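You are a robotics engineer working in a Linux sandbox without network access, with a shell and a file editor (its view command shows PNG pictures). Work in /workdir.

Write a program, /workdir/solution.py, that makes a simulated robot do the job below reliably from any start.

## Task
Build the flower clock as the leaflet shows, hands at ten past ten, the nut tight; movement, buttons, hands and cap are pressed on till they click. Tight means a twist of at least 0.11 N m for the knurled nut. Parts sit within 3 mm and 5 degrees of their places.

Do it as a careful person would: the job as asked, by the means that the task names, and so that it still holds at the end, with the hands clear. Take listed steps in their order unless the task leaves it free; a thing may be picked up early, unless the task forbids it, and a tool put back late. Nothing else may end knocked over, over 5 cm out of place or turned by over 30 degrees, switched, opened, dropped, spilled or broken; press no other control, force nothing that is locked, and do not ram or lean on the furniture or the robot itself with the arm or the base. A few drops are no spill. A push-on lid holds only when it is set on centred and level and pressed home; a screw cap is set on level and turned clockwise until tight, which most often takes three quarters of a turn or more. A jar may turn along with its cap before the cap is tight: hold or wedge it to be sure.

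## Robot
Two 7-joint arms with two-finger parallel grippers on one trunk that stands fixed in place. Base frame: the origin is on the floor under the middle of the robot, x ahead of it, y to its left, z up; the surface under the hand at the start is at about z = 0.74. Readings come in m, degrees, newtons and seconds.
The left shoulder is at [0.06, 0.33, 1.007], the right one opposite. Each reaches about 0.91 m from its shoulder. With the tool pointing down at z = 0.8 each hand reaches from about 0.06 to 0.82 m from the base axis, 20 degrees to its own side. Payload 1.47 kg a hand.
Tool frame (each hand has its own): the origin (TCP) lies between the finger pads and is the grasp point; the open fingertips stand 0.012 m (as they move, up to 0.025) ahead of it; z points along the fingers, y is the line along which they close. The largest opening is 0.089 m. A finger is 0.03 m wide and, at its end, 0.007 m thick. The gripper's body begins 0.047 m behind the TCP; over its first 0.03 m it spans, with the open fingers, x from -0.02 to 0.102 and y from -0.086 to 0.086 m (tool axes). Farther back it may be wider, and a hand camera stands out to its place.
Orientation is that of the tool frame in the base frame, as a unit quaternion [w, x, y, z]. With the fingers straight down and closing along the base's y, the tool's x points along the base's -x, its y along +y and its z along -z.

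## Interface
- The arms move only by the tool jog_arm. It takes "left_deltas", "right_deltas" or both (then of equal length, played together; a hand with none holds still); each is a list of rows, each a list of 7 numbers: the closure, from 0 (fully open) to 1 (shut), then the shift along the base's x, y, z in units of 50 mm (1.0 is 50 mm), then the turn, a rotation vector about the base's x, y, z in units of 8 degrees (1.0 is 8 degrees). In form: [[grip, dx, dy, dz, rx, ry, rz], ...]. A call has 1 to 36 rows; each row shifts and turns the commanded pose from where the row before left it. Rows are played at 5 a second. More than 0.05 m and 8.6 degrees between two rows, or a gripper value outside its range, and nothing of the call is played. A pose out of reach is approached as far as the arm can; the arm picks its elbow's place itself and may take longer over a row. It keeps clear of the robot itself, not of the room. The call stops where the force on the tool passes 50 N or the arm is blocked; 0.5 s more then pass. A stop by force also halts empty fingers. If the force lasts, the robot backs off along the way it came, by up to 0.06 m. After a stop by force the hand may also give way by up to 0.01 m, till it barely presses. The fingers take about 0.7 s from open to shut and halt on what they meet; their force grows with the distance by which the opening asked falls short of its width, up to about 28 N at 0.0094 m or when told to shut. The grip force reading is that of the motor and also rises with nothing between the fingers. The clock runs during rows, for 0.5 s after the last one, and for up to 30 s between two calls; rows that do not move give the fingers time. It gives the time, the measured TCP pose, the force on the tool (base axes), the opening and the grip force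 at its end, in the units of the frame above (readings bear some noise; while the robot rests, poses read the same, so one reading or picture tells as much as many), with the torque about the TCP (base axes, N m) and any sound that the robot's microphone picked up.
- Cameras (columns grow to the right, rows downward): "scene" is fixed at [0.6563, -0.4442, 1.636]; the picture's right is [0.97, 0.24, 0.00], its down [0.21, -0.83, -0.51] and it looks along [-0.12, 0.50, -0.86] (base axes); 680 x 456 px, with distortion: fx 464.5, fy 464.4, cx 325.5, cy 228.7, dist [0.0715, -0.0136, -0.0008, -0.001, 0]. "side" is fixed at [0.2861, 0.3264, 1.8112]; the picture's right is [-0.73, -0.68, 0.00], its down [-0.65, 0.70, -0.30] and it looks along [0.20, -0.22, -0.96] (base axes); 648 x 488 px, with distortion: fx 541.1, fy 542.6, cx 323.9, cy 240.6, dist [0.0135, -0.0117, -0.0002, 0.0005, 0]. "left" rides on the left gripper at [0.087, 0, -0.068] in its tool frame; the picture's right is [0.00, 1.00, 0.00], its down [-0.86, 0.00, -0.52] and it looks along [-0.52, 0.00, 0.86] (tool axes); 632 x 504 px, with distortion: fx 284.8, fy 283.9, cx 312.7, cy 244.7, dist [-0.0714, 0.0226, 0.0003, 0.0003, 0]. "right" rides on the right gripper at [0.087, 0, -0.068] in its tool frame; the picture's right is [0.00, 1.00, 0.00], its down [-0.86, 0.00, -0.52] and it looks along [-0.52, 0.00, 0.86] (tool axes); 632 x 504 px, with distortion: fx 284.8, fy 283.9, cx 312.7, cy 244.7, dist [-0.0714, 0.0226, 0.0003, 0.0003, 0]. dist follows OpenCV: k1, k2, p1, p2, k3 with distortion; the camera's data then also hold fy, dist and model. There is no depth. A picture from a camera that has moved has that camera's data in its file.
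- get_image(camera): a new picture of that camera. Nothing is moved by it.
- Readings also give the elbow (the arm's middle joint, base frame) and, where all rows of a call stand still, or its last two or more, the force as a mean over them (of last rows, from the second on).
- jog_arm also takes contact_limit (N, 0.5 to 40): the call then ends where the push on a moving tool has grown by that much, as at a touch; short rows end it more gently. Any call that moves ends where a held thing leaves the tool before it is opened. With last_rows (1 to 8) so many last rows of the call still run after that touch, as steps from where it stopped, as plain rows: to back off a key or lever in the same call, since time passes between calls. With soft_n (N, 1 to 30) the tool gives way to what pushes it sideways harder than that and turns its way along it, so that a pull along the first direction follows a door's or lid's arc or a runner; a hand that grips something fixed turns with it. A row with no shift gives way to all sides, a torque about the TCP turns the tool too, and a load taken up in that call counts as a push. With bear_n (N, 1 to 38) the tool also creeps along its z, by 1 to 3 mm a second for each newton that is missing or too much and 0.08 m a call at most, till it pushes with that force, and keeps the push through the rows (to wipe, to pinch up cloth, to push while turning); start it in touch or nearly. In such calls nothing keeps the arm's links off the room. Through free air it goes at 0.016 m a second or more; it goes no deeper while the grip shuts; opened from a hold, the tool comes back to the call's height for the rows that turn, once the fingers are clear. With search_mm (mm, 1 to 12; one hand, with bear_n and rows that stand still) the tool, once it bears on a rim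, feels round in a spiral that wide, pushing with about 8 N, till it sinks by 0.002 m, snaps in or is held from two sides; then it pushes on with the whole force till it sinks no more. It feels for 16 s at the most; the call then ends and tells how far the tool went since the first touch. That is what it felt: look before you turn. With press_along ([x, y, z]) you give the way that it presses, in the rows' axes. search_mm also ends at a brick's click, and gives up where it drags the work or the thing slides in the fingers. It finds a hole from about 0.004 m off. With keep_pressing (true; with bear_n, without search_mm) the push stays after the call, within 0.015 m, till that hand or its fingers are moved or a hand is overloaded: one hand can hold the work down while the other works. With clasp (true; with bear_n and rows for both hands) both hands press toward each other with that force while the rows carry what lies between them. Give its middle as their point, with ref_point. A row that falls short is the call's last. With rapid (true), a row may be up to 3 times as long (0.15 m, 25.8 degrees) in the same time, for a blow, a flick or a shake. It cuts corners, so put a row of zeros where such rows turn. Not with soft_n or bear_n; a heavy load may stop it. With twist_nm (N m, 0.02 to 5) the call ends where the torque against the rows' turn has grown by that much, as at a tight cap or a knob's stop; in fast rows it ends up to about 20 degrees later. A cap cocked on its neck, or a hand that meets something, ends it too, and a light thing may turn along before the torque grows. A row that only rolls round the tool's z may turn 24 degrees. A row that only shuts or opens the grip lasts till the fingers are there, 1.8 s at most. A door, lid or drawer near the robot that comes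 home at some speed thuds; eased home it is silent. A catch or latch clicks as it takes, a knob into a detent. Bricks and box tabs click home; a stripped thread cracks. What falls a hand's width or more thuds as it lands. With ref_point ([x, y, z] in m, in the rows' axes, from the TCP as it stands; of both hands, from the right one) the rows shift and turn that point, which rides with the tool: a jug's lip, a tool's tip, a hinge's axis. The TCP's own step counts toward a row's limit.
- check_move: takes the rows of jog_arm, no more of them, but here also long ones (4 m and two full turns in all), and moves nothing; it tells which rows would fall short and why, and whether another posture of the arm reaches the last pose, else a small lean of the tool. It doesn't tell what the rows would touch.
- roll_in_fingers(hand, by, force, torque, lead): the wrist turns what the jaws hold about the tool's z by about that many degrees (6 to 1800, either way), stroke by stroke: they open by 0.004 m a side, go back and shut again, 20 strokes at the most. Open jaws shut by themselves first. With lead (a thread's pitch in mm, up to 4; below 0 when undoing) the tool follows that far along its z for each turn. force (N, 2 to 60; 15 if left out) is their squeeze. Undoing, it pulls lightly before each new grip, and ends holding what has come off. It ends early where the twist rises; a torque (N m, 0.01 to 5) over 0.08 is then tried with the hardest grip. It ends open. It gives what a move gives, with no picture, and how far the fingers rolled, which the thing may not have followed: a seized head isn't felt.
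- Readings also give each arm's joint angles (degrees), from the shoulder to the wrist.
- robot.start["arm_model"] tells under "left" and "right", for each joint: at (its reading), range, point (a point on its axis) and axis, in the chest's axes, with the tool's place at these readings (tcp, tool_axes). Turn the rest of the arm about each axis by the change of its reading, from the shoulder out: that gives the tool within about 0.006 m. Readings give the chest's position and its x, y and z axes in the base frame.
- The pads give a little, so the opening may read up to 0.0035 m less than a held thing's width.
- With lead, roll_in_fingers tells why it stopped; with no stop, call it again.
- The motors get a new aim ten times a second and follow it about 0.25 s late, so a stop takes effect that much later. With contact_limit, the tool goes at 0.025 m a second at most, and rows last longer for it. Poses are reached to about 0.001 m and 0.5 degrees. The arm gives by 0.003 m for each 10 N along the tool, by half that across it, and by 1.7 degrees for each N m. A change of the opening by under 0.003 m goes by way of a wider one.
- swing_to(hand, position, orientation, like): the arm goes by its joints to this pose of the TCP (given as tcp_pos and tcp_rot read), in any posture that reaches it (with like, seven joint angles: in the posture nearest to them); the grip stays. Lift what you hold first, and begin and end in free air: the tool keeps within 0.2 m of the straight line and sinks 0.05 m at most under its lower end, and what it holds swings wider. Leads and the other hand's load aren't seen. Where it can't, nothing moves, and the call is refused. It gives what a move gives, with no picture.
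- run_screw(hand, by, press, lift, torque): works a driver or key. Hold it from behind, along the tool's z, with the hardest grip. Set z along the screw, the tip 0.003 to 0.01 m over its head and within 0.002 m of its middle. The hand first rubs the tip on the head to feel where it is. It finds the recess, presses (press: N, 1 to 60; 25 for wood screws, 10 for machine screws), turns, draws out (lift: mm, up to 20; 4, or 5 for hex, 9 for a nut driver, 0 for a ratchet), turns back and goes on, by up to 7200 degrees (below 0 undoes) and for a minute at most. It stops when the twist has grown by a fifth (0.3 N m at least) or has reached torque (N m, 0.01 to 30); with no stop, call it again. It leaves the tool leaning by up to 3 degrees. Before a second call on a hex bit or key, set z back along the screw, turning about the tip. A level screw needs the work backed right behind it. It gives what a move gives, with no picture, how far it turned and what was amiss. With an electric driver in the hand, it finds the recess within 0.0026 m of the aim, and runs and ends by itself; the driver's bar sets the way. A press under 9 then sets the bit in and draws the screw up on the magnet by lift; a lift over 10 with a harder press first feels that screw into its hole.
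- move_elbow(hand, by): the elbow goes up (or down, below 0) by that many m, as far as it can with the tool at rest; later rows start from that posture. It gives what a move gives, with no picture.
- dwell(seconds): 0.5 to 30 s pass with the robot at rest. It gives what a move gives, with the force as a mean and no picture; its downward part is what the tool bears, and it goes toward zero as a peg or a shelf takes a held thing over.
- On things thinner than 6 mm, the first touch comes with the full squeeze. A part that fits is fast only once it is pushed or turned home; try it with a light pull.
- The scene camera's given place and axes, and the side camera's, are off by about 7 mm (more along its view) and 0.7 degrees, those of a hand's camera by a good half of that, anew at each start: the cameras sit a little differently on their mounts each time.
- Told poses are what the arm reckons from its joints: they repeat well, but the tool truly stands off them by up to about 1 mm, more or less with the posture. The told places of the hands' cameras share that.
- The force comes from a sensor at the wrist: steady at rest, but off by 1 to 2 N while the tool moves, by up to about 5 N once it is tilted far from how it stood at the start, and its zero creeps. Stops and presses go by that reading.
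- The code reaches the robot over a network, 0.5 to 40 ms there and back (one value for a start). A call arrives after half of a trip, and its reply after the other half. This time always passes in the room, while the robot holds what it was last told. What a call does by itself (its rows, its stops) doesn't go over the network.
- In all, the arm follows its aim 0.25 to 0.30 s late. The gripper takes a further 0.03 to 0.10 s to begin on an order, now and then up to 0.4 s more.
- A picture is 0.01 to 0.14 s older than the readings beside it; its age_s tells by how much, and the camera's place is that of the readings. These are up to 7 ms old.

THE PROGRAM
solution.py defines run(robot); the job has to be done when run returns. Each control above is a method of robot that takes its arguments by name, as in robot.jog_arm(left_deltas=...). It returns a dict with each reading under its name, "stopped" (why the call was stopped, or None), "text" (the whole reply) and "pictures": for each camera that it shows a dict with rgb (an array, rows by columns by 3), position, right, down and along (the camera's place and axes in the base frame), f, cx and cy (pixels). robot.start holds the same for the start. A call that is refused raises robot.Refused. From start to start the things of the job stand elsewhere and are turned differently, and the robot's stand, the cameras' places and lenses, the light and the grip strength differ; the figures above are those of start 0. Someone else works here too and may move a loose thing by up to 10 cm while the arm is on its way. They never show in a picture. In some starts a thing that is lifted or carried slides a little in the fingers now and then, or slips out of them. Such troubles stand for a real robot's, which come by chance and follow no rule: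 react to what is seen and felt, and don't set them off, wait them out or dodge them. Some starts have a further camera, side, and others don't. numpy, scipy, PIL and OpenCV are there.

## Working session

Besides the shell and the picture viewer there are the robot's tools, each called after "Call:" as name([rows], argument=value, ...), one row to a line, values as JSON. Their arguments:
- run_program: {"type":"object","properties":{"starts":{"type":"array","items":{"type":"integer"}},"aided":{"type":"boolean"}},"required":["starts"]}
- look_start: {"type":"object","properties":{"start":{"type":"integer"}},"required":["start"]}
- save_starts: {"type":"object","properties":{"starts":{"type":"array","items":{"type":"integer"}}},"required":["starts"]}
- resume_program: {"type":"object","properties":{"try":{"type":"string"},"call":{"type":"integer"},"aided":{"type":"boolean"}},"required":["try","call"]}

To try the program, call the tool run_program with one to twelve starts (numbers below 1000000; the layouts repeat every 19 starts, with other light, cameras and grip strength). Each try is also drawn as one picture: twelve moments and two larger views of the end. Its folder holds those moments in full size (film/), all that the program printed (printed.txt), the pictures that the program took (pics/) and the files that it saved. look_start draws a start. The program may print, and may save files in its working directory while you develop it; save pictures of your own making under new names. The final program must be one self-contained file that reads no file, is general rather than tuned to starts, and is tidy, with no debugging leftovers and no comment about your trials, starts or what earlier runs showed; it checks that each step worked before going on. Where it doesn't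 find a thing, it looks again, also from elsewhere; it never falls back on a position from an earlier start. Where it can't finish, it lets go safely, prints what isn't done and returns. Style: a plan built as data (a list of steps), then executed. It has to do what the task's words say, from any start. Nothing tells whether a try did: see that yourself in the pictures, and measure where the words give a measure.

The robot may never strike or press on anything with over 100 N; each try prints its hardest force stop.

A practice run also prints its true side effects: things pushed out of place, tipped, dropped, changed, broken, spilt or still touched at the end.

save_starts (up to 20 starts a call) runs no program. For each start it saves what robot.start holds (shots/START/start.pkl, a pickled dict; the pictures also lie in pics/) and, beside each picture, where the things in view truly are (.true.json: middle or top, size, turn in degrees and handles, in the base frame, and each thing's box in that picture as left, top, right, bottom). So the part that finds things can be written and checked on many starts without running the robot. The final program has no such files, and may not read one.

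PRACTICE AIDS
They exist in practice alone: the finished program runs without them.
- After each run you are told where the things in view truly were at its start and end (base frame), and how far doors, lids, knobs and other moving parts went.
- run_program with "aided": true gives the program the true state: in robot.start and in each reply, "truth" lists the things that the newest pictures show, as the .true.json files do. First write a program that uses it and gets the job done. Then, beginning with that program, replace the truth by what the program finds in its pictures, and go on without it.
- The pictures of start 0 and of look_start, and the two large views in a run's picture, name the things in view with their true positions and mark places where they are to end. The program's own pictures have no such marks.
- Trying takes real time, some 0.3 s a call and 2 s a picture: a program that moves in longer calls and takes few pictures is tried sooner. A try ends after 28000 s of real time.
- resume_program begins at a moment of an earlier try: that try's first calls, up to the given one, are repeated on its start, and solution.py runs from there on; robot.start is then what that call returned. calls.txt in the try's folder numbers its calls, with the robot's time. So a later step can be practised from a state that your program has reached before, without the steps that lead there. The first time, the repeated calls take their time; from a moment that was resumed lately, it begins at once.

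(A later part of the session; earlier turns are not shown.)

```bash
cd /workdir; cat src/d_*.py src/e_*.py
```

```text
# ---------------------------------------------------------------- the gripper

OPEN = 88.8 * MM
CAMERA_MOUNT = Pose((0.0864, 0, -0.068), turn((0, -31.12, 0)) @ turn((0, 0, 90)))


def tip_reach(width):
    """How far the fingertips stand ahead of the TCP; they swing forward as they close."""
    return 55 * MM * np.cos(np.arcsin((35.465 * MM - (OPEN - width) / 2) / (55 * MM))) - 30.04 * MM


def pointing_down(yaw, lean=0.0):
    """Tool axes with the camera looking toward yaw; a positive lean raises the camera's side."""
    return turn(UP * yaw) @ turn((0, 180 + lean, 0))


def slab(half_width, ys, zs, corner):
    """A plate across y with rounded corners; sizes in mm."""
    arc = [(corner * (np.cos(a) - 1), corner * (np.sin(a) - 1)) for a in np.radians([0, 22.5, 45, 67.5, 90])]
    return np.array([(side * (half_width + x), y, end) for side in (1, -1) for y in ys
                     for x, z in arc for end in (zs[0] - z, zs[1] + z)]) * MM


FINGER = [slab(14.85, (0.05, 1.7), (-40.7, -1.35), 3.5), slab(16.87, (1.7, 6.07), (-41.7, -1.67), 3.7),
          box((-9.1, 9.1), (6.07, 12.8), (-46, -13.4))]


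def both_sides(solids, width):
    return [(solid + (0.3 * MM, width / 2, tip_reach(width))) * (1, side, 1) for side in (1, -1) for solid in solids]


def linkage(width):
    """Solids, in the tool's frame, that enclose what the hand's camera sees behind the fingers."""
    knuckle = box((-16, 17), (4, 19), (-41, -52)) + (0, width / 2, tip_reach(width))
    link = np.vstack([knuckle, box((-16, 17), (9, 66), (-58, -62))])
    return [link, link * (1, -1, 1), box((-20, 20), (-70, 70), (-45, -60))]


class HandView(View):
    """A picture from a hand's camera, with the tool's pose and with the fingers masked."""

    def __init__(self, picture, width, correction=None):
        super().__init__(picture, correction or Pose())
        self.picture, self.width = picture, width
        self.tool = self.told * CAMERA_MOUNT.inverse()
        gripper = both_sides(FINGER, width) + linkage(width)
        self.hidden = self.mask([self.tool(solid) for solid in gripper], 2 if correction else 16)

    def unmasked(self):
        """For a held part, which lies in front of the fingers."""
        view = copy.copy(self)
        view.hidden = np.zeros_like(self.hidden)
        return view


def camera_correction(view, level):
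    """Where a hand's camera truly sits, relative to its told place, or None if the fingers are unclear.

    The seen pose of a level thing gives the camera's tilt; the open fingers give the rest.
    """
    view.camera = Pose(view.camera.p, turn(np.degrees(np.cross(level.R[:, 2], UP))) @ view.camera.R)
    fingers, along = both_sides(FINGER, view.width), view.camera.R[:, 2]
    view.hidden = view.mask([view.tool(solid) for solid in linkage(view.width)], 12)
    guesses = [view.tool.shifted(along * depth * MM) for depth in range(-14, 15, 2)]
    seen = roughly(view, fingers, guesses, 24, normal=along)[0]
    for rim in (9, 5, 5):
        inside = cv2.erode(view.mask([seen(solid) for solid in fingers]), np.ones((rim, rim), np.uint8))
        view.hidden = inside | view.mask([seen(solid) for solid in linkage(view.width)], 2)
        fit = Fit([view], fingers, Pose(seen.p, view.tool.R), [3 * MM] * 3 + [0.01, 0.01, 0.5])
        seen = fit.pose
    return view.told.inverse() * view.tool * seen.inverse() * view.camera if fit.support > 0.7 else None


# ---------------------------------------------------------------- the table and what lies on it

CELL = 2 * MM
MAP_X, MAP_Y = np.arange(0.15, 1.2, CELL), np.arange(-0.75, 0.85, CELL)
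GRID = np.dstack([*np.meshgrid(MAP_X, MAP_Y, indexing="ij"), np.zeros((len(MAP_X), len(MAP_Y)))])
NOMINAL_MAT_HEIGHT = 0.749
RESTING_LEVELS = np.array([-9, 0, 8, 17, 23.3, 31.3]) * MM  # table, mat, blocks, stand, movement, dial
FOUND = 0.45
TURNED_OVER = turn((180, 0, 0))


def cells(points):
    """Rows and columns of the map's cells under points."""
    index = np.round((np.asarray(points)[..., :2] - (MAP_X[0], MAP_Y[0])) / CELL).astype(int)
    return np.clip(index[..., 0], 0, len(MAP_X) - 1), np.clip(index[..., 1], 0, len(MAP_Y) - 1)


def stamp(heights, solids):
    """The height map raised to the tops of the solids."""
    heights = heights.copy()
    for solid in solids:
        row, column = cells(solid)
        patch = heights[row.min():row.max() + 1, column.min():column.max() + 1]
        corners = np.c_[column - column.min(), row - row.min()].astype(np.int32)
        np.maximum(patch, cv2.fillConvexPoly(np.zeros_like(patch), cv2.convexHull(corners), solid[:, 2].max()), patch)
    return heights


def from_above(view, image, z, hidden=None):
    """An image of the view laid onto the map at height z; NaN where the view shows nothing."""
    pixels = view.project(GRID + UP * z)
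    return np.where(view.shows(pixels, hidden), sample(image.astype(np.float32), pixels), np.nan)


def disc(size):
    return cv2.getStructuringElement(cv2.MORPH_ELLIPSE, (size, size))


@dataclass(eq=False)
class Thing:
    """A part as it was last seen. score tells how well it matched, scale from how near it was seen."""
    kind: Kind
    pose: Pose
    score: float = 1.0
    scale: float = 0.0

    @property
    def middle(self):
        return self.pose(UP * self.kind.height / 2)

    @property
    def body(self):
        return [self.pose(solid) for solid in self.kind.body]

    @property
    def upright(self):
        return self.pose.tilt < 15

    def turned_over(self):
        return replace(self, pose=self.pose * Pose(UP * self.kind.height, TURNED_OVER))

    def overlaps(self, other):
        reach = min(self.kind.radius + other.kind.radius, 25 * MM)
        return np.linalg.norm(self.middle - other.middle) < 0.8 * reach


def paint_share(view, paint, pose, hidden=None):
    """How much of its paint a part shows at a pose: the least share among its patches."""
    shares = []
    for points, colours in paint:
        pixels = view.project(pose(points))
        column, row = np.round(pixels[view.shows(pixels, hidden)]).astype(int).T
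        shares.append(view.coloured(colours)[row, column].mean() if len(row) > 2 else 0.2)
    return min(shares)


def judge(view, kind, fit, behind=()):
    """The thing that a fit stands for, scored by its edges and its colours."""
    thing = Thing(kind, fit.pose, scale=view.scale(fit.pose.p))
    hidden = view.hidden | view.mask(behind)
    share = paint_share(view, kind.paint, thing.pose, hidden)
    if kind in BUTTONS and share < 0.35:
        inside = (view.mask(thing.body) & ~hidden) > 0
        share = max(share, min(0.45, view.coloured(kind.mark)[inside].sum() / (inside.sum() + 1)))
        plain = paint_share(view, [(ring(r, kind.height / MM), kind.mark + " glare") for r in (5.5, 10)], fit.pose, hidden)
        facing = fit.pose.R[:, 2] @ unit(view.camera.p - thing.middle) > 0.4
        if facing and plain > 0.8 and paint_share(view, kind.paint[1:], fit.pose, hidden) < 0.1:
            thing, share = thing.turned_over(), 0.55
        elif thing.pose.tilt > 90:
            thing = thing.turned_over()
    if kind is NUT and thing.pose.tilt > 90:
        thing = thing.turned_over()
    in_view = min(1.0, fit.count / (0.45 * np.pi * kind.radius * thing.scale))
    thing.score = fit.support * min(1.0, 0.25 + share) * np.sqrt(in_view) / (1 + max(abs(fit.bloom) - 0.4, 0))
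    thing.dbg=(round(fit.support,2),round(share,2),round(in_view,2),round(fit.bloom,2))
    return thing


def match_level(view, kind, pixel, level, behind):
    """The best match for a level part whose mark shows at a pixel."""
    mark = view.on_plane(pixel, UP * (level + kind.mark_at[2]))
    if kind is CASE:
        mark = roughly(view, CASE_RIM, [Pose(mark - kind.mark_at)], 24)[0](kind.mark_at)
    yaws = [0] if kind.round else range(0, 360, 4 if kind is CASE else 8)
    guesses = [Pose.level(mark, yaw) * Pose(-np.array(kind.mark_at)) for yaw in yaws]
    if not kind.round:
        shares = [paint_share(view, kind.paint, guess) + 0.2 * paint_share(view, kind.paint[:1], guess)
                  for guess in guesses]
        if max(shares) < 0.3:
            return Thing(kind, guesses[0], 0.0)
        guesses = [guesses[i] for i in np.argsort(shares)[::-1][:5]]
    guess = roughly(view, kind.shape, guesses, int(min(7 * MM * view.scale(mark), 24)) + 1, behind)[0]
    spread = [3 * MM, 3 * MM, 1 * MM if kind in (DIAL, CASE) else 0.2 * MM, 0.01, 0.01, 0.01 if kind.round else 5]
    reaches = (8, 6, 4, 3, 2, 1.5) if kind.radius > 20 * MM else (3, 2, 1.5)
    return judge(view, kind, Fit([view], kind.shape, guess, spread, behind=behind, reaches=reaches), behind)


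def fit_freely(views, kind, pose, behind, reaches=(3, 2, 1.5)):
    """A round part fitted in all its freedoms."""
    fit = Fit(views, kind.shape, pose, [3 * MM, 3 * MM, 3 * MM, 12, 12, 0.01], pose.R, behind, reaches)
    return judge(views[-1], kind, fit, behind)


def match_tumbled(view, kind, pixel, level, behind):
    """The best match, around a pixel, for a round part that leans, or lies on its side, at a level."""
    guesses = []
    for tilt, yaw in [(0, 0)] + [(tilt, yaw) for tilt in (25, 47, 69, 90, 115) for yaw in range(0, 360, 24)]:
        R = turn(UP * yaw) @ turn((0, tilt, 0))
        height = kind.radius * np.sin(np.radians(tilt)) + kind.height / 2 * abs(R[2, 2])
        middle = view.on_plane(pixel, UP * (level + height))
        if R[:, 2] @ (view.camera.p - middle) > 0:
            guesses.append(Pose(middle - R[:, 2] * kind.height / 2, R))
    radius = int(4 * MM * view.scale(guesses[0].p)) + 1
    shifted = sorted((roughly(view, kind.shape, [guess], radius, behind) for guess in guesses), key=lambda s: -s[1])
    return max((fit_freely([view], kind, pose, behind) for pose, _ in shifted[:6]), key=lambda thing: thing.score)


class Scene:
    """The board, the leaflet, the clock as far as it is built, and the loose parts as they were last seen."""

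    def __init__(self):
        self.things = []
        self.board = self.leaflet = self.fixed = self.clock = None

    @property
    def mat_height(self):
        return self.board.p[2]

    def locate_board(self, views, height=NOMINAL_MAT_HEIGHT, height_doubt=5 * MM):
        """Finds the board by its green mat, and the leaflet behind it; tells whether the whole mat was seen."""
        green = np.any([from_above(view, view.coloured("mat"), height) > 0.5 for view in views], 0).astype(np.uint8)
        _, labels, stats, _ = cv2.connectedComponentsWithStats(cv2.morphologyEx(green, cv2.MORPH_OPEN, disc(5)))
        if len(stats) < 2:
            return False
        mat = np.argwhere(labels == 1 + stats[1:, cv2.CC_STAT_AREA].argmax()).astype(np.float32)
        middle, size, angle = cv2.minAreaRect(mat)
        if not np.allclose(sorted(size), np.ptp(MAT, axis=0)[:2] / CELL, rtol=0.15):
            return False
        guess = Pose.level((*(np.array(middle) * CELL + (MAP_X[0], MAP_Y[0])), height),
                           (angle + (90 if size[0] > size[1] else 0) + 90) % 180 - 90)
        self.board = Fit(views, [RAIL[1::2], MAT], guess, [10 * MM, 10 * MM, height_doubt, 0.01, 0.01, 2],
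                         reaches=(12, 8, 6, 4, 3, 2)).pose
        self.leaflet = self.locate_leaflet(views)
        x, y, _ = np.moveaxis(self.leaflet.inverse()(GRID), -1, 0)
        depth, half_width, top = LEAFLET[3]
        tent = np.maximum(1 - abs(x / depth - 1), 0) * top * (abs(y) < half_width)
        self.fixed = stamp((self.leaflet.p[2] + tent).astype(np.float32), map(self.board, [MAT] + FIXTURES))
        return True

    def locate_leaflet(self, views):
        """Its front edge is the line behind the rail where the table gives way to something paler."""
        evidence = []
        for view in views:
            hidden = view.hidden | view.mask([self.board(RAIL), self.board(MAT)], 2)
            shade = from_above(view, np.log(view.smooth.mean(2) + 25), self.mat_height - BOARD_THICKNESS, hidden)
            rise = np.roll(shade, -2, 0) + np.roll(shade, -3, 0) - 2 * np.roll(shade, 2, 0)
            evidence.append(np.clip([rise, 2 * (np.roll(shade, -4, 0) - np.nanmedian(shade))], -0.5, 0.5))
        merit = (np.nansum(evidence, 0) / (np.isfinite(evidence).sum(0) + 0.5)).sum(0)
        middles = self.board(box(np.arange(165, 300, 2), np.arange(-260, 260, 4), (-BOARD_THICKNESS / MM,)))
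        poses = [Pose.level((0, 0, 0), self.board.yaw + yaw) for yaw in range(-15, 16)]
        scores = np.array([merit[cells(middles[:, None] + np.linspace(*pose(LEAFLET[:2]), 108))].sum(1) for pose in poses])
        best_pose, best_middle = np.unravel_index(scores.argmax(), scores.shape)
        return poses[best_pose].shifted(middles[best_middle])

    def solids(self, without=None, least_radius=0.0):
        things = self.things + [self.clock] * (self.clock is not None)
        return [solid for thing in things if thing is not without and thing.kind.radius > least_radius
                for solid in thing.body]

    def heights(self, without=None):
        return stamp(self.fixed, self.solids(without))

    def forget(self, thing):
        self.things = [other for other in self.things if other is not thing]

    def known(self, kind):
        return sorted((thing for thing in self.things if thing.kind is kind), key=lambda thing: -thing.score)

    def in_the_way(self, point, level):
        """The solids near a point that stand higher than a level and may hide what lies there."""
        return [solid for solid in self.solids(least_radius=20 * MM) + [self.board(RAIL)]
                if solid[:, 2].max() > level + 3 * MM
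                and np.all(abs(point - solid.mean(0))[:2] < np.ptp(solid, axis=0)[:2] / 2 + 50 * MM)]

    def spots(self, view, kind, hidden):
        """Of the patches of a part's mark colour that have about the right size: the middle and how full they are."""
        mask = cv2.morphologyEx(view.coloured(kind.mark) & ~hidden, cv2.MORPH_CLOSE, disc(3))
        if kind in (RUBBER_WASHER, HOUR_HAND, MINUTE_HAND, CASE):
            mask = cv2.morphologyEx(mask, cv2.MORPH_OPEN, disc(3))
        for x, y, w, h, area in cv2.connectedComponentsWithStats(mask)[2][1:]:
            if area < 14:
                continue
            pixel = (x + (w - 1) / 2, y + (h - 1) / 2)
            point = view.on_plane(pixel, self.board.p + UP * kind.mark_at[2])
            size, on_board = kind.mark_size * view.scale(point), self.board.inverse()(point)[:2]
            if 0.45 < max(w, h) / size < 2.2 and np.all((on_board > WORK_AREA[0]) & (on_board < WORK_AREA[1])):
                yield pixel, point, area / size ** 2

    def levels(self, view, kind, pixel, ground):
        """The heights at which a part whose mark shows at a pixel could rest."""
        if kind in (DIAL, CASE):
            return [self.mat_height + (DIAL_STAND.p[2] if kind is DIAL else 0)]
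        reach = max(kind.mark_size / 2, kind.radius) / MM
        footprint = np.vstack([ring(share * reach, 0) for share in (0, 0.5, 1)])

        levels = []
        for level in self.mat_height + RESTING_LEVELS:
            under = ground[cells(view.on_plane(pixel, UP * (level + kind.mark_at[2])) + footprint)]
            under = under[abs(under - level) < 1.1 * MM]
            if len(under) > 0.1 * len(footprint):
                levels.append(float(under.max()))
        return levels

    def detect(self, view, kinds, near=None, radius=0.0, tumbled=BUTTONS):
        """The parts of these kinds that a picture shows, near a point or anywhere."""
        large = self.solids(least_radius=20 * MM) if max(kind.radius for kind in kinds) < 20 * MM else []
        ground = stamp(self.fixed, large)
        small = [solid for solid in large if np.ptp(solid, axis=0)[:2].max() < 60 * MM]
        hidden = view.hidden | view.mask(small + [self.leaflet(LEAFLET)], 2)
        found, unclear = [], []
        for kind in kinds:
            marks = [thing.pose(kind.mark_at) for thing in self.known(kind) if near is not None and thing.upright]
            expected = [(view.project(mark), mark, 0.0) for mark in marks if view.shows(view.project(mark[None]))[0]]
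            for pixel, point, fill in [*self.spots(view, kind, hidden), *expected]:
                if near is not None and flat(point - near) > radius + kind.radius:
                    continue
                levels = self.levels(view, kind, pixel, ground)
                matches = [match_level(view, kind, pixel, level, self.in_the_way(point, level) if large else [])
                           for level in levels]
                for thing, level in zip(matches, levels):
                    bearing = ground[cells(thing.pose(ring(0.4 * kind.radius / MM, 0)))].max()
                    thing.score *= 1.0 if kind is DIAL or abs(bearing - level) < 0.2 * MM else 0.8
                found += sorted(matches, key=lambda thing: thing.score)[-1:]
                if kind.tumbles and kind in tumbled and levels and fill > 0.2:
                    unclear.append((kind, pixel, point, levels[0]))
        for kind, pixel, point, level in unclear:
            spot = view.on_plane(pixel, UP * (level + kind.height))
            if not any(flat(thing.middle - spot) < 12 * MM and thing.score > 0.75 for thing in found):
                thing = match_tumbled(view, kind, pixel, level, self.in_the_way(point, level + 10 * MM))
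                thing.score *= 0.9
                found.append(thing)
        best = []
        for thing in sorted(found, key=lambda thing: -thing.score):
            if thing.score > FOUND and not any(thing.overlaps(other) for other in best):
                best.append(thing)
        return best

    def review(self, view, kinds, thing):
        """Renews, from a close picture, what lies around a thing; returns it as it lies now, if it is still there."""
        large = [thing.kind] if thing.kind.radius > 20 * MM else []
        self.things = [other for other in self.things if other is not thing or not large]
        self.note(self.detect(view, large, thing.pose.p, 0.14) if large else [])
        small = [kind for kind in kinds if kind.radius < 20 * MM]
        seen = self.detect(view, small, thing.pose.p, 0.14, BUTTONS + [thing.kind])
        self.things = [other for other in self.things if other is not thing and (
            other.kind not in small or flat(other.middle - thing.middle) > 50 * MM
            or not view.shows(view.project(other.middle[None]))[0])]
        self.note(seen)
        here = [other for other in self.known(thing.kind) if flat(other.middle - thing.middle) < 25 * MM]
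        return here[0] if here else None

    def note(self, things):
        """Enters what was seen; of two things in one place, the one that was seen better stays."""
        for thing in things:
            rivals = [other for other in self.things if thing.overlaps(other)]
            if all(thing.score ** 3 * thing.scale > other.score ** 3 * other.scale for other in rivals):
                self.things = [other for other in self.things if other not in rivals] + [thing]


def assembly(base, parts):
    """The clock as one kind of thing: its base with the parts, given as (kind, pose on the base), fitted to it."""
    shape = [pose(solid) for kind, pose in parts for solid in kind.shape]
    shape = sorted((solid for solid in shape if solid[:, 2].max() > 0), key=lambda solid: -solid[:, 2].max())
    return replace(base, shape=shape + base.shape,
                   body=base.body + [pose(solid) for kind, pose in parts for solid in kind.body])
```

```bash
cd /workdir; cat src/f_*.py src/g_*.py
```

```text
# ---------------------------------------------------------------- the arms

ROW_SHIFT, ROW_TURN = 50 * MM, 8.0
WRIST_BEHIND_TCP = 0.247
GIVE = 0.55 * MM            # how far the tool yields upward for each newton
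OUTWARD_DRIFT = 0.22        # pressed down, it would slide away from the shoulder by this share of the way
LONGEST_REACH = 0.718       # from the shoulder to the wrist
SWINGING_HEIGHT = 0.91      # of the TCP


class Trouble(Exception):
    """Something went wrong that another attempt may mend."""


@dataclass
class Load:
    """A part in the fingers; its pose is in the tool's frame."""
    kind: Kind
    grip: Grip
    pose: Pose

    def __post_init__(self):
        self.as_taken = self.pose


def tool_yaw(tool):
    return azimuth(tool.R[:, 1]) - 90


class Arm:
    """One arm with its gripper and camera. Its pose is kept in the frame in which its camera is told."""

    def __init__(self, robot, hand):
        self.robot, self.hand = robot, hand
        self.side = 1 if hand == "left" else -1
        self.shoulder = np.array([0.06, 0.33 * self.side, 1.007])
        self.home = np.array([0.34, 0.47 * self.side, 1.0])
        self.bias, self.correction = np.zeros(3), None
        self.opening, self.load, self.sounds = OPEN, None, []
        self.free_push = self.free_twist = 0.0
        self.read(robot.start)

    def read(self, reply):
        w, x, y, z = reply[self.hand + "_tcp_rot"]
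        self.pose = Pose(self.bias + reply[self.hand + "_tcp_pos"], Rotation.from_quat([x, y, z, w]).as_matrix())
        self.width = max(reply[self.hand + "_gripper_width"], 0.0)
        self.squeeze = reply[self.hand + "_grasp_force"]
        self.push = reply[self.hand + "_wrist_force"][2]
        self.twist = reply[self.hand + "_ft_torque"][2]
        self.roll = reply[self.hand + "_joint angles"][6]
        self.elbow = reply[self.hand + "_elbow"] - self.shoulder
        self.stopped = reply.get("stopped")
        self.sounds += re.findall("snap|pop", str(reply.get("heard")))

    def look(self):
        view = HandView(self.robot.get_image(camera=self.hand)["pictures"][self.hand], self.width, self.correction)
        self.bias += 0.4 * (view.tool.p - self.pose.p)
        self.pose = view.tool
        return view

    def holds(self):
        return abs(self.width - self.load.grip.width) < 3 * MM and self.squeeze > 0.8

    @property
    def clicked(self):
        return self.sounds[-1:] == ["snap"]

    def rows(self, shift=(0, 0, 0), rotation=(0, 0, 0), step=40 * MM, turn_step=8.4):
        count = int(np.ceil(max(np.linalg.norm(shift) / step, np.linalg.norm(rotation) / turn_step, 1)))
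        row = np.r_[1 - self.opening / OPEN, np.array(shift) / ROW_SHIFT / count, np.array(rotation) / ROW_TURN / count]
        return [row.tolist()] * count

    def rows_between(self, start, goal, step=40 * MM):
        return self.rows(goal.p - start.p, turn_of(goal.R @ start.R.T), step)

    def play(self, rows, **limits):
        """Plays rows; tells whether one of the limits ended them."""
        for first in range(0, len(rows), 36):
            self.read(self.robot.jog_arm(**{self.hand + "_deltas": rows[first:first + 36]}, **limits))
            if self.load and not self.holds():
                self.load = None
                raise Trouble("the part slipped out of the fingers")
            if self.stopped and not limits:
                raise Trouble(self.stopped)
            if self.stopped:
                return True
        return False

    def rest(self, count=3):
        self.play(self.rows() * count)

    def move(self, goal, step=20 * MM):
        self.play(self.rows_between(self.pose, goal, step) + self.rows())

    def shift(self, by, step=20 * MM):
        self.play(self.rows(by, step=step) + self.rows())

    def feel(self, by, limit=2.0, step=2 * MM, aside=None):
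        """Moves, after a small step aside, till the tool meets something; tells whether it did."""
        rows = [] if aside is None else self.rows(aside, step=step)
        return self.play(rows + self.rows(by, step=step) + self.rows(), contact_limit=limit)

    def wiggle(self, radius, force):
        """Rubs to and fro across what is below, so that the load finds its hole; ends where it is held sideways."""
        self.shift(self.downward * GIVE * force)
        rosette = [heading(angle) * radius * np.sin(np.radians(2 * angle)) for angle in np.linspace(0, 360, 33)]
        self.play([self.rows(step)[0] for step in np.diff(rosette, axis=0)], contact_limit=force + 2)

    def caught(self):
        """Tells by a light pull whether the load is fast to something; if so, the pull is undone."""
        self.ease()
        self.play(self.rows(UP * 3 * MM) + self.rows() * 3)
        caught = self.push < self.free_push - 1.3
        if caught:
            self.shift(-UP * 3 * MM)
        return caught

    def open_to(self, opening):
        self.opening, self.load = min(opening, OPEN), None
        self.play(self.rows())

    def close_on(self, load):
        self.opening = load.grip.width - 2.5 * MM if load.grip.gentle else 0.0
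        self.free_twist = self.twist
        self.play(self.rows())
        self.load = load
        if not self.holds():
            self.load = None
            raise Trouble("the fingers did not close on the part")

    @property
    def downward(self):
        """The way to move for a push straight down."""
        return -UP - OUTWARD_DRIFT * heading(azimuth(self.pose.p - self.shoulder))

    def ease(self):
        """Backs off till the tool hardly presses."""
        for _ in range(3):
            if self.push - self.free_push < 1.2:
                break
            self.shift(-self.downward * 0.9 * GIVE * (self.push - self.free_push))

    def wrist(self, tool):
        return tool.p - WRIST_BEHIND_TCP * tool.R[:, 2] - self.shoulder

    def roll_at(self, tool):
        """The last joint's angle at a pose, with the elbow straight up."""
        return wrap(180 + self.side * (tool_yaw(tool) - azimuth(self.wrist(tool))))

    def upright_at(self, point, roll):
        """The tool pointing straight down at a point, with the last joint at roll."""
        return Pose(point, pointing_down(azimuth(point - self.shoulder) + self.side * (roll - 180)))

    def spin_to(self, goal):
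        """The turn about the vertical that leads to a goal within the last joint's range."""
        roll = self.roll + wrap(self.roll_at(self.pose) - self.roll)
        return self.side * (self.roll_at(goal) - roll) + wrap(azimuth(self.wrist(goal)) - azimuth(self.wrist(self.pose)))

    def strain(self, tool):
        """A cost for being near the end of the arm's reach or of the last joint's range, or across the body."""
        lifted = tool.shifted(UP * max(NOMINAL_MAT_HEIGHT + 94 * MM - tool.p[2], 0))
        reach, roll, across = np.linalg.norm(self.wrist(lifted)), abs(self.roll_at(tool)), -self.side * tool.p[1]
        if reach > LONGEST_REACH or roll > 152 or across > 0.27:
            return np.inf
        return max(reach - 0.68, 0) / 0.008 + max(roll - 115, 0) / 5 + max(across - 0.12, 0) / 0.02

    @property
    def askew(self):
        """Whether the elbow has drifted far to one side."""
        return abs(self.elbow @ heading(azimuth(self.wrist(self.pose)) + 90)) > 0.06

    def within_reach(self, tool):
        """A pose, drawn toward the shoulder if it is too far from it."""
        wrist = self.wrist(tool)
        excess = flat(wrist) - np.sqrt((LONGEST_REACH + 3 * MM) ** 2 - wrist[2] ** 2)
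        return tool.shifted(-heading(azimuth(wrist)) * max(excess, 0))

    def travel(self, way_out, way_in):
        """Goes through two lists of poses, between which the tool turns; tells whether it arrived."""
        spin = self.spin_to(way_in[-1])
        start, end = way_out[-1], way_in[0]
        rest = turn_of(turn(-UP * spin) @ end.R @ start.R.T)
        between = [Pose(start.p + share * (end.p - start.p), turn(UP * spin * share) @ turn(rest * share) @ start.R)
                   for share in np.linspace(0, 1, int(abs(spin) / 100) + 2)[1:-1]]
        path, rows = [self.pose, *way_out, *between, *way_in], []
        for a, b in zip(path, path[1:]):
            if np.linalg.norm(b.p - a.p) > 0.1 * MM or not np.allclose(a.R, b.R):
                lifting = b is way_out[0]
                rows += self.rows_between(a, b, 20 * MM if lifting else 40 * MM) + self.rows() * lifting
        self.play(rows + self.rows())
        self.free_push, miss = self.push, way_in[-1].inverse() * self.pose
        return np.linalg.norm(miss.p) < 6 * MM and np.linalg.norm(turn_of(miss.R)) < 4

    def swing(self, goal):
        """Goes by its joints to a pose, arriving with the elbow straight up; tells whether there was a way."""
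        x, y, z, w = Rotation.from_matrix(goal.R).as_quat().tolist()
        like = [-self.side * azimuth(self.wrist(goal)), 10, 0, 100, 0, 70, float(self.roll_at(goal))]
        try:
            self.read(self.robot.swing_to(hand=self.hand, position=goal.p.tolist(), orientation=[w, x, y, z], like=like))
        except self.robot.Refused:
            return False
        return True


# ---------------------------------------------------------------- choosing grasps and placings

TRAVEL_HEIGHT = 68 * MM     # of the fingertips and their load over the mat
GRIPPER_BODY = np.vstack([box((-22, 22), (-86, -60, -30, 0, 30, 60, 86), (-47,)), box((60, 102), (-24, 0, 24), (-47,)),
                          box((-38, 38, 80, 117), (-40, 0, 40), (-77,))]
                         + [circle(55 * MM, -z * MM, count=12) for z in (110, 170, 250)])


def finger_points(width, play):
    """Points on the fingers while they open and close on a width: first the tips, then higher up."""
    inner, outer = width / 2 / MM, (width / 2 + play) / MM
    spans = (inner + 1, inner + 6, outer + 6)
    points = np.vstack([box((-12, -6, 0, 6, 12), spans, (0,)), box((-17, 17), spans, (-4, -22)),
                        box((-9, 0, 9), (outer + 12.8,), (-13,)), box((-17, 0, 17), (outer + 19,), (-38,))])
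    return np.vstack([points, points * (1, -1, 1)]) + (0, 0, tip_reach(width))


@dataclass
class Grasp:
    arm: Arm
    load: Load
    tool: Pose
    play: float
    on_ground: bool             # its height is set by what lies under the fingertips


class Planner:
    """Weighs poses of the tool against the scene, in which one thing may be left out."""

    def __init__(self, scene, without=None, tight=False):
        self.scene, self.tight = scene, tight
        self.heights = scene.heights(without)
        self.near, self.wide, self.far = (cv2.dilate(self.heights, disc(size)) for size in (1 if tight else 3, 7, 9))

    def sinking(self, tool, fingers, clearance=0.0):
        """How far the tool must rise to be clear, and a cost for how narrowly it is clear then."""
        fingers, body = tool(fingers), tool(GRIPPER_BODY)
        under = cells(fingers)
        rise = max((self.near[under] - fingers[:, 2]).max() + clearance, (self.far[cells(body)] - body[:, 2]).max() + 3 * MM, 0)
        return rise, np.clip((self.wide[under] - fingers[:, 2] - rise) / MM, 0, 6).max()

    def grasps(self, arm, thing, grip):
        """The ways in which an arm can take a grip on a thing, with their costs."""
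        play = min(grip.play, 3 * MM) if self.tight else grip.play
        fingers, pose, sites = finger_points(grip.width, play), thing.pose, grip.sites
        axes, floor = pose.R, grip.floor
        if thing.kind.round and not thing.upright:
            axes, floor = np.eye(3), None
            if pose.tilt < 165:
                sites = [(sites[0][0], azimuth(pose.R[:, 2]) + flip) for flip in (0, 180)]
        for (site, yaw), lean, offset in itertools.product(sites, grip.leans, grip.offsets):
            R = axes @ pointing_down(yaw, lean)
            tool = Pose(pose(site) - R @ (offset * MM, 0, tip_reach(grip.width) - grip.bite), R)
            strain = arm.strain(tool)
            if strain == np.inf:
                continue
            rise, narrow = self.sinking(tool, fingers, grip.clearance)
            if floor is not None:
                rise = max(rise, floor + grip.clearance - (pose.inverse() * tool)(fingers)[:, 2].min())
            bite = grip.bite - rise * np.cos(np.radians(lean))
            along = offset * MM - rise * np.sin(np.radians(lean))
            if bite >= grip.least_bite and abs(along) < 11 * MM:
                tool = tool.shifted(UP * rise)
                cost = (strain + narrow + 6 * (grip.bite - bite) / (grip.bite - grip.least_bite) + abs(along) / (3 * MM)
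                        + max(lean / 6, -lean / 4) + abs(arm.spin_to(tool)) / 50)
                yield cost, Grasp(arm, Load(thing.kind, grip, tool.inverse() * pose), tool, play, rise > 0)

    def fittings(self, arm, load, seat):
        """The poses on the clock that the arm can give its load at a seat, with their costs."""
        fingers = finger_points(load.grip.width, 3.5 * MM)
        for yaw in range(0, 360 if load.kind.round else 1, 15):
            target = seat * Pose.level((0, 0, 0), yaw)
            tool = self.scene.clock.pose * target * load.pose.inverse()
            rise, narrow = self.sinking(tool.shifted(UP * 3 * MM), fingers)
            if rise < 0.5 * MM:
                yield arm.strain(tool) + narrow, tool, target

    @cached_property
    def free_spot(self):
        """A bare place on the mat that both arms reach."""
        bare = (abs(self.heights - self.scene.mat_height) < 0.5 * MM).astype(np.uint8)
        room = cv2.distanceTransform(bare, cv2.DIST_L2, 5) * CELL
        reach = np.hypot(GRID[..., 0] - 0.06, abs(GRID[..., 1]) + 0.33)
        merit = np.minimum(room, 65 * MM) - 0.3 * np.maximum(reach - 0.65, 0) - 0.01 * reach
        return GRID[np.unravel_index(merit.argmax(), merit.shape)] + UP * self.scene.mat_height

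    def set_downs(self, arm, load):
        """Poses of the tool that leave its load at the free spot, upright or else on its side, with their costs."""
        kind, fingers = load.kind, finger_points(load.grip.width, 4 * MM)
        if kind is DIAL:
            for yaw in range(0, 360, 15):
                tool = self.scene.board * DIAL_STAND * Pose.level((0, 0, 0), yaw) * load.pose.inverse()
                yield arm.strain(tool), tool
            return
        for lean, yaw in itertools.product(LEANS + (60,), range(0, 360, 20)):
            R = pointing_down(yaw, lean)
            part = Thing(kind, Pose((0, 0, 0), R) * load.pose)
            if part.pose.tilt > (108 if kind.tumbles else 20):
                continue
            tipping = part.pose.tilt / 5 if part.pose.tilt < 42 else 20 + abs(part.pose.tilt - 85) / 3
            lowest = min(solid[:, 2].min() for solid in part.body)
            tool = Pose(self.free_spot - (*part.middle[:2], lowest), R)
            drop, narrow = self.sinking(tool, fingers)
            if drop < 8 * MM:
                yield arm.strain(tool) + tipping + drop / MM + narrow + abs(lean) / 15, tool.shifted(UP * drop)

    def best_grasp(self, arms, thing, seat, surcharge):
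        """The cheapest grasp that lets an arm fit the thing at a seat or, failing that, bring it to the free spot."""
        kind = thing.kind
        options = [(cost + surcharge(grasp) + 18 * (grip is kind.carry), grasp)
                   for grip in [kind.grip] * thing.upright + [kind.carry]
                   for arm in arms for cost, grasp in self.grasps(arm, thing, grip)]
        best, best_cost, endings = None, np.inf, {}
        for cost, grasp in sorted(options, key=lambda option: option[0]):
            if cost >= best_cost:
                break
            arm, load = grasp.arm, grasp.load
            key = (arm, load.grip, *np.round(load.pose.p / MM), *np.round(load.pose.R[:, 2 if kind.round else 0], 1))
            if key not in endings:
                ways = self.fittings(arm, load, seat) if load.grip is kind.grip else self.set_downs(arm, load)
                endings[key] = min((way[0] for way in ways), default=np.inf)
            if cost + endings[key] < best_cost:
                best, best_cost = grasp, cost + endings[key]
        return best

    def viewpoints(self, arm, thing, grasp):
        """Poses of the tool from which the camera has a clear sight of a thing, with their costs."""
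        fingers, top = finger_points(grasp.load.grip.width, grasp.play), thing.middle + UP * thing.kind.height / 2
        others = [Pose(grasp.tool.p, pointing_down(yaw, lean)) for yaw in range(0, 360, 30) for lean in (0, 24, 48)]
        for option, extra in itertools.product([grasp.tool] + others, (0, 50 * MM, 110 * MM)):
            tool = Pose((*option.p[:2], self.scene.mat_height + TRAVEL_HEIGHT + 26 * MM + extra), option.R)
            sight = top + np.linspace(0, 0.5, 40)[:, None] * (tool(CAMERA_MOUNT.p) - top)
            blocked = np.clip((self.near[cells(sight)] - sight[:, 2]).max() / MM, 0, 10)
            if self.sinking(tool, fingers)[0] == 0:
                turned = np.linalg.norm(turn_of(option.R @ grasp.tool.R.T))
                yield 0.3 * arm.strain(tool) + 2 * blocked + turned / 25 + extra / (25 * MM), tool
```

```bash
cd /workdir; sed -n 1,290p src/h_*.py
```

```text
# ---------------------------------------------------------------- doing the steps

SURVEY = [(0.42, 0.38), (0.68, 0.36), (0.40, -0.30), (0.66, -0.28), (0.64, 0.0), (0.40, 0.05)]
WIGGLES = np.array([1.2, 1.6, 2.2, 3.0]) * MM
TIGHT, WRIST_RANGE = 0.17, 150


def cheapest(options, trouble):
    """The option whose cost, its first entry, is least."""
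    best = min(options, key=lambda option: option[0], default=[np.inf])
    if best[0] == np.inf:
        raise Trouble(trouble)
    return best


class Builder:
    """Carries out steps, one arm at a time, while the other waits at the side."""

    def __init__(self, robot, plan):
        self.left, self.right = Arm(robot, "left"), Arm(robot, "right")
        self.arm = self.left
        self.scene = Scene()
        self.loose = [step.kind for step in plan]
        self.base, self.fitted = CASE, []
        self.bad_grasps = []
        self.offered = False    # whether the present step's part may have been left on its seat

    # ------------------------------------------------------------ getting about

    def use(self, arm):
        if arm is not self.arm:
            self.park()
            self.arm = arm

    def park(self, roll=0.0):
        """Takes the arm to its waiting place at the side."""
        arm = self.arm
        home = arm.upright_at(arm.home, roll)
        if not self.swing(home):
            arm.travel([arm.pose], [home])
            arm.swing(home)

    def swing(self, goal):
        """Rises, and swings to high over a goal; tells whether there was a way."""
        arm = self.arm
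        start, end = (self.drawn_back(tool.shifted(UP * max(SWINGING_HEIGHT - tool.p[2], 0))) for tool in (arm.pose, goal))
        if arm.pose.p[2] < SWINGING_HEIGHT - 5 * MM or flat(start.p - arm.pose.p) > 5 * MM:
            arm.travel([self.lifted(arm.pose)], [arm.within_reach(start)])
        return arm.swing(arm.within_reach(end))

    def lifted(self, tool):
        """A pose, raised if need be till the fingers and their load clear all that stands on the board."""
        load = self.arm.load
        points = np.vstack([finger_points(30 * MM, 0)] + ([load.pose(solid) for solid in load.kind.body] if load else []))
        mat = self.scene.mat_height if self.scene.board else NOMINAL_MAT_HEIGHT
        return self.arm.within_reach(tool.shifted(UP * max(mat + TRAVEL_HEIGHT - tool(points)[:, 2].min(), 0)))

    def drawn_back(self, tool):
        """A pose, drawn back if need be to where the tool can turn without brushing the leaflet."""
        board = self.scene.board
        return tool.shifted(-board.R[:, 0] * max(board.inverse()(tool.p)[0] - 0.08, 0)) if board else tool

    def go(self, goal):
        """Brings the tool over a goal, at the travelling height or above; a posture gone askew is set right first."""
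        arm, end = self.arm, self.lifted(goal)
        for again in (False, True):
            start = self.lifted(arm.pose)
            near = flat(end.p - start.p) < 60 * MM and np.linalg.norm(turn_of(end.R @ start.R.T)) < 20
            if again or arm.askew and not (near or arm.load):
                self.swing(end)
                start, near = arm.pose, False
            way_out, way_in = ([], []) if near else ([self.drawn_back(start)], [self.drawn_back(end)])
            if arm.travel([start, *way_out], [*way_in, end]):
                return
        raise Trouble("the arm fell short")

    def look_from(self, arm, tool):
        self.use(arm)
        arm.opening = arm.opening if arm.load else OPEN
        self.go(tool)
        return arm.look()

    # ------------------------------------------------------------ finding things

    def survey(self):
        """Looks over the table, finds where the cameras truly sit, and enters all that is seen."""
        scene, seen = self.scene, []
        for self.arm in (self.right, self.left):
            self.park(-145)
        for roll in (-145, -60, 60):
            for x, y in SURVEY:
                arm = self.left if y > 0.2 else self.right
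                seen.append((arm, self.look_from(arm, arm.upright_at((x, y, 1.0), roll))))
            if scene.locate_board([view for _, view in seen]):
                break
        else:
            raise Trouble("the work board was not found")
        for _, view in seen:
            scene.note(scene.detect(view, [DIAL, CASE]))
        mat_height = np.mean([self.calibrate(self.right, self.find(CASE)),
                              self.calibrate(self.left, self.find(DIAL)) - DIAL_STAND.p[2]])
        views = [HandView(view.picture, view.width, arm.correction) for arm, view in seen]
        scene.locate_board(views, mat_height, 0.1 * MM)
        scene.clock = self.find(CASE)
        scene.forget(scene.clock)
        for view in views:
            scene.note(scene.detect(view, [MOVEMENT]))
        for view in views:
            scene.note(scene.detect(view, self.small_kinds()))

    def calibrate(self, arm, thing):
        """Finds a camera's correction from a close picture of a large level thing; returns the thing's height."""
        kind = thing.kind
        for roll in (-135, -90, -45):
            view = self.look_from(arm, arm.upright_at(thing.pose.p + UP * (kind.height + 95 * MM), roll))
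            pose = roughly(view, kind.shape, [thing.pose.shifted(UP * dz * MM) for dz in (-6, -2, 2, 6)], 25)[0]
            fit = Fit([view], kind.shape, pose, [5 * MM] * 3 + [1, 1, 2], reaches=(8, 6, 4, 3, 2, 1.5))
            if fit.support > 0.7:
                in_camera = view.camera.inverse() * fit.pose
                arm.correction = camera_correction(view, fit.pose)
                if arm.correction:
                    thing.pose, thing.scale = (view.told * arm.correction * in_camera).levelled(), np.inf
                    return thing.pose.p[2]
            else:
                self.scene.forget(thing)
                thing = self.find(kind, thing.pose.p)
        raise Trouble(f"the {arm.hand} camera could not be calibrated")

    def small_kinds(self):
        return [kind for kind in dict.fromkeys(self.loose) if kind.radius < 20 * MM]

    def lookouts(self, near):
        """Arms and poses that between them show the whole work area, those nearest to a point first."""
        board = self.scene.board
        places = [board((x, y, 0.2)) for y in (-0.45, -0.3, -0.15, 0, 0.15, 0.3, 0.42) for x in (-0.16, 0.03, 0.15)]
        for place in sorted(places, key=lambda place: flat(place - near)):
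            arm = self.arm if self.arm.load else self.left if place[1] > 0.08 else self.right
            tool = arm.upright_at(place, -120)
            if board.inverse()(place)[0] > 0.1:
                tool = Pose(place - 20 * MM * board.R[:, 0], pointing_down(180, 25))
            if arm.strain(tool) < np.inf:
                yield arm, tool

    def find(self, kind, near=None):
        """The best-seen loose thing of a kind; if none is known, it is searched for."""
        lookouts = self.lookouts(self.arm.pose.p if near is None else near)
        while not self.scene.known(kind):
            lookout = next(lookouts, None)
            if lookout is None:
                raise Trouble(f"no {kind.name} was found")
            view = self.look_from(*lookout)
            kinds = self.small_kinds() if kind.radius < 20 * MM else [kind]
            self.scene.note(self.scene.detect(view, kinds, tumbled=BUTTONS + [kind]))
        return self.scene.known(kind)[0]

    def inspect(self, thing):
        """A thing as it lies now, seen from close by, or None; one that is tipped is seen from two places."""
        view = self.arm.look()
        thing = self.scene.review(view, self.small_kinds(), thing)
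        if thing and thing.kind.round and 15 < thing.pose.tilt < 165:
            self.go(self.arm.pose.shifted((-30 * MM, 50 * MM * self.arm.side, 10 * MM)))
            views = [self.arm.look(), view]
            pose = thing.turned_over().pose if thing.pose.R[:, 2] @ (view.camera.p - thing.middle) < 0 else thing.pose
            thing.pose = fit_freely(views, thing.kind, pose, [], (6, 4, 3, 2, 1.5)).pose
        if thing and thing.kind.round and thing.upright:
            thing.pose = thing.pose.levelled()
        return thing

    def load_solids(self, view):
        load = self.arm.load
        return [view.tool(load.pose(solid)) for solid in load.kind.body] if load else []

    def note_small_things(self, view):
        view.hidden |= view.mask(self.load_solids(view), 25)
        kinds = self.small_kinds()
        self.scene.note(self.scene.detect(view, kinds, tumbled=kinds) if kinds else [])

    def see_clock(self, view, behind=()):
        """Renews the clock's pose from a picture; tells whether it is about where it was."""
        clock, behind = self.scene.clock, [*behind, *self.load_solids(view)]
        guess = roughly(view, clock.kind.shape, [clock.pose.levelled()], 14, behind)[0]
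        fit = Fit([view], clock.kind.shape, guess, [3 * MM, 3 * MM, 1.5 * MM, 0.15, 0.15, 4], behind=behind,
                  reaches=(8, 5, 3, 2, 1.5))
        if fit.support > 0.55 and fit.count > 60:
            clock.pose = fit.pose
        return clock.pose is fit.pose

    def find_clock(self):
        """Looks at the clock from above, and for it elsewhere if it is gone; returns the picture that shows it."""
        clock = self.scene.clock
        for arm, tool in self.lookouts(clock.pose.p):
            view = self.look_from(arm, tool)
            view.hidden |= view.mask(self.load_solids(view), 3)
            for thing in self.scene.detect(view, [self.base]):
                clock.pose = thing.pose
                if self.see_clock(view):
                    return view
        raise Trouble("the clock was not found")

    def see_load(self, view):
        """Renews the held part's pose; tells whether it sits as it was taken or has slid down between the fingers."""
        load, bare, axes = self.arm.load, view.unmasked(), view.tool.R
        kind, taken = load.kind, view.tool * load.as_taken
        tilt_doubt, yaw_doubt = (0.3, 0.01) if kind.round else (1.5, 1.5)
        guess = roughly(bare, kind.shape, kind.swivelled(taken), 3)[0]
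        fit = Fit([bare], kind.shape, guess, [2 * MM, 1 * MM, 0.4 * MM, 0.3, tilt_doubt, yaw_doubt], axes)
        guesses = [pose.nudged(np.r_[0, 0, 0, axes[:, 1] * tilt]) for tilt in (0, -8, 8, -16, 16) for pose in kind.swivelled(taken)]
        guess = roughly(bare, kind.shape, guesses, 24, normal=np.cross(axes[:, 1], UP))[0]
        slid = Fit([bare], kind.shape, guess, [0.6 * MM, 1 * MM, 2 * MM, 0.3, 4, yaw_doubt], axes)
        points = np.vstack(kind.body)
        moved = np.linalg.norm(view.project(slid.pose(points)) - view.project(taken(points)), axis=1).mean()
        if moved > 4 and slid.support > max(fit.support + 0.05, 0.5):
            fit = slid
        if fit.support > 0.4:
            load.pose = view.tool.inverse() * fit.pose
        change = load.as_taken.inverse() * load.pose
        self.dbg = (round(moved, 1), round(slid.support, 2), round(fit.support, 2), fit is slid)
        return np.linalg.norm(change.p) < 3 * MM and change.tilt < 6

    # ------------------------------------------------------------ taking and leaving things

    def plan_grasp(self, thing, seat):
        def surcharge(grasp):
            like = [bad for bad in self.bad_grasps if bad.arm is grasp.arm and flat(bad.tool.p - grasp.tool.p) < 25 * MM
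                    and np.linalg.norm(turn_of(bad.tool.R @ grasp.tool.R.T)) < 25]
            return 3 * (grasp.arm is not self.arm) + 6 * len(like)
        for tight in (False, True):
            planner = Planner(self.scene, thing, tight)
            grasp = planner.best_grasp((self.left, self.right), thing, seat, surcharge)
            if grasp:
                return planner, grasp
        self.scene.forget(thing)
        raise Trouble(f"the {thing.kind.name} cannot be reached")

    def take(self, step):
        """Ends with the step's part in a hand that can fit it; an awkward one is first brought to a free spot."""
        last_seen = None
        for _ in range(12):
            thing = self.find(step.kind, last_seen)
            last_seen = thing.pose.p
            planner, grasp = self.plan_grasp(thing, step.seat)
            self.use(grasp.arm)
            if step.kind is DIAL:
                self.look_ahead(step, grasp)
            self.arm.opening = min(grasp.load.grip.width + 2 * grasp.play, OPEN)
            self.bad_grasps.append(grasp)
            self.go(cheapest(planner.viewpoints(self.arm, thing, grasp), "the part cannot be seen")[1])
            thing = self.inspect(thing)
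            if thing is None:
                continue
            self.bad_grasps.pop()
            grasp = self.plan_grasp(thing, step.seat)[1]
            if grasp.arm is self.arm:
                self.grasp(thing, grasp)
                if grasp.load.grip is step.kind.grip:
                    return
                self.set_down()
        raise Trouble(f"the {step.kind.name} could not be taken")

    def look_ahead(self, step, grasp):
        """Renews the clock's pose for a part so large that it will hide the clock."""
        if not self.see_clock(self.look_from(grasp.arm, self.fitting(step, grasp.arm, grasp.load)[0])):
            raise Trouble("the clock is not where it was")

    def grasp(self, thing, grasp):
        arm, load, grip = self.arm, grasp.load, grasp.load.grip
        self.bad_grasps.append(grasp)
        arm.opening = min(grip.width + 2 * grasp.play, OPEN)
        self.go(grasp.tool)
        arm.move(grasp.tool.shifted(UP * 14 * MM))
        lift = grip.clearance + tip_reach(grip.width) - tip_reach(arm.opening)
        by_touch = grasp.on_ground and grip.clearance < 1.5 * MM
        if arm.feel(grasp.tool.p - arm.pose.p - UP * (lift + 2.5 * MM) * by_touch):
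            if arm.pose.p[2] + lift - grasp.tool.p[2] > 3.5 * MM:
                raise Trouble(f"the fingers met something over the {thing.kind.name}")
            arm.shift(UP * lift)
        elif by_touch:
            arm.move(grasp.tool)
        arm.close_on(load)
        arm.sounds.clear()
        self.bad_grasps.pop()
        self.scene.forget(thing)

    def release(self):
        arm = self.arm
        arm.open_to(arm.load.grip.width + 7 * MM)

    def set_down(self):
```

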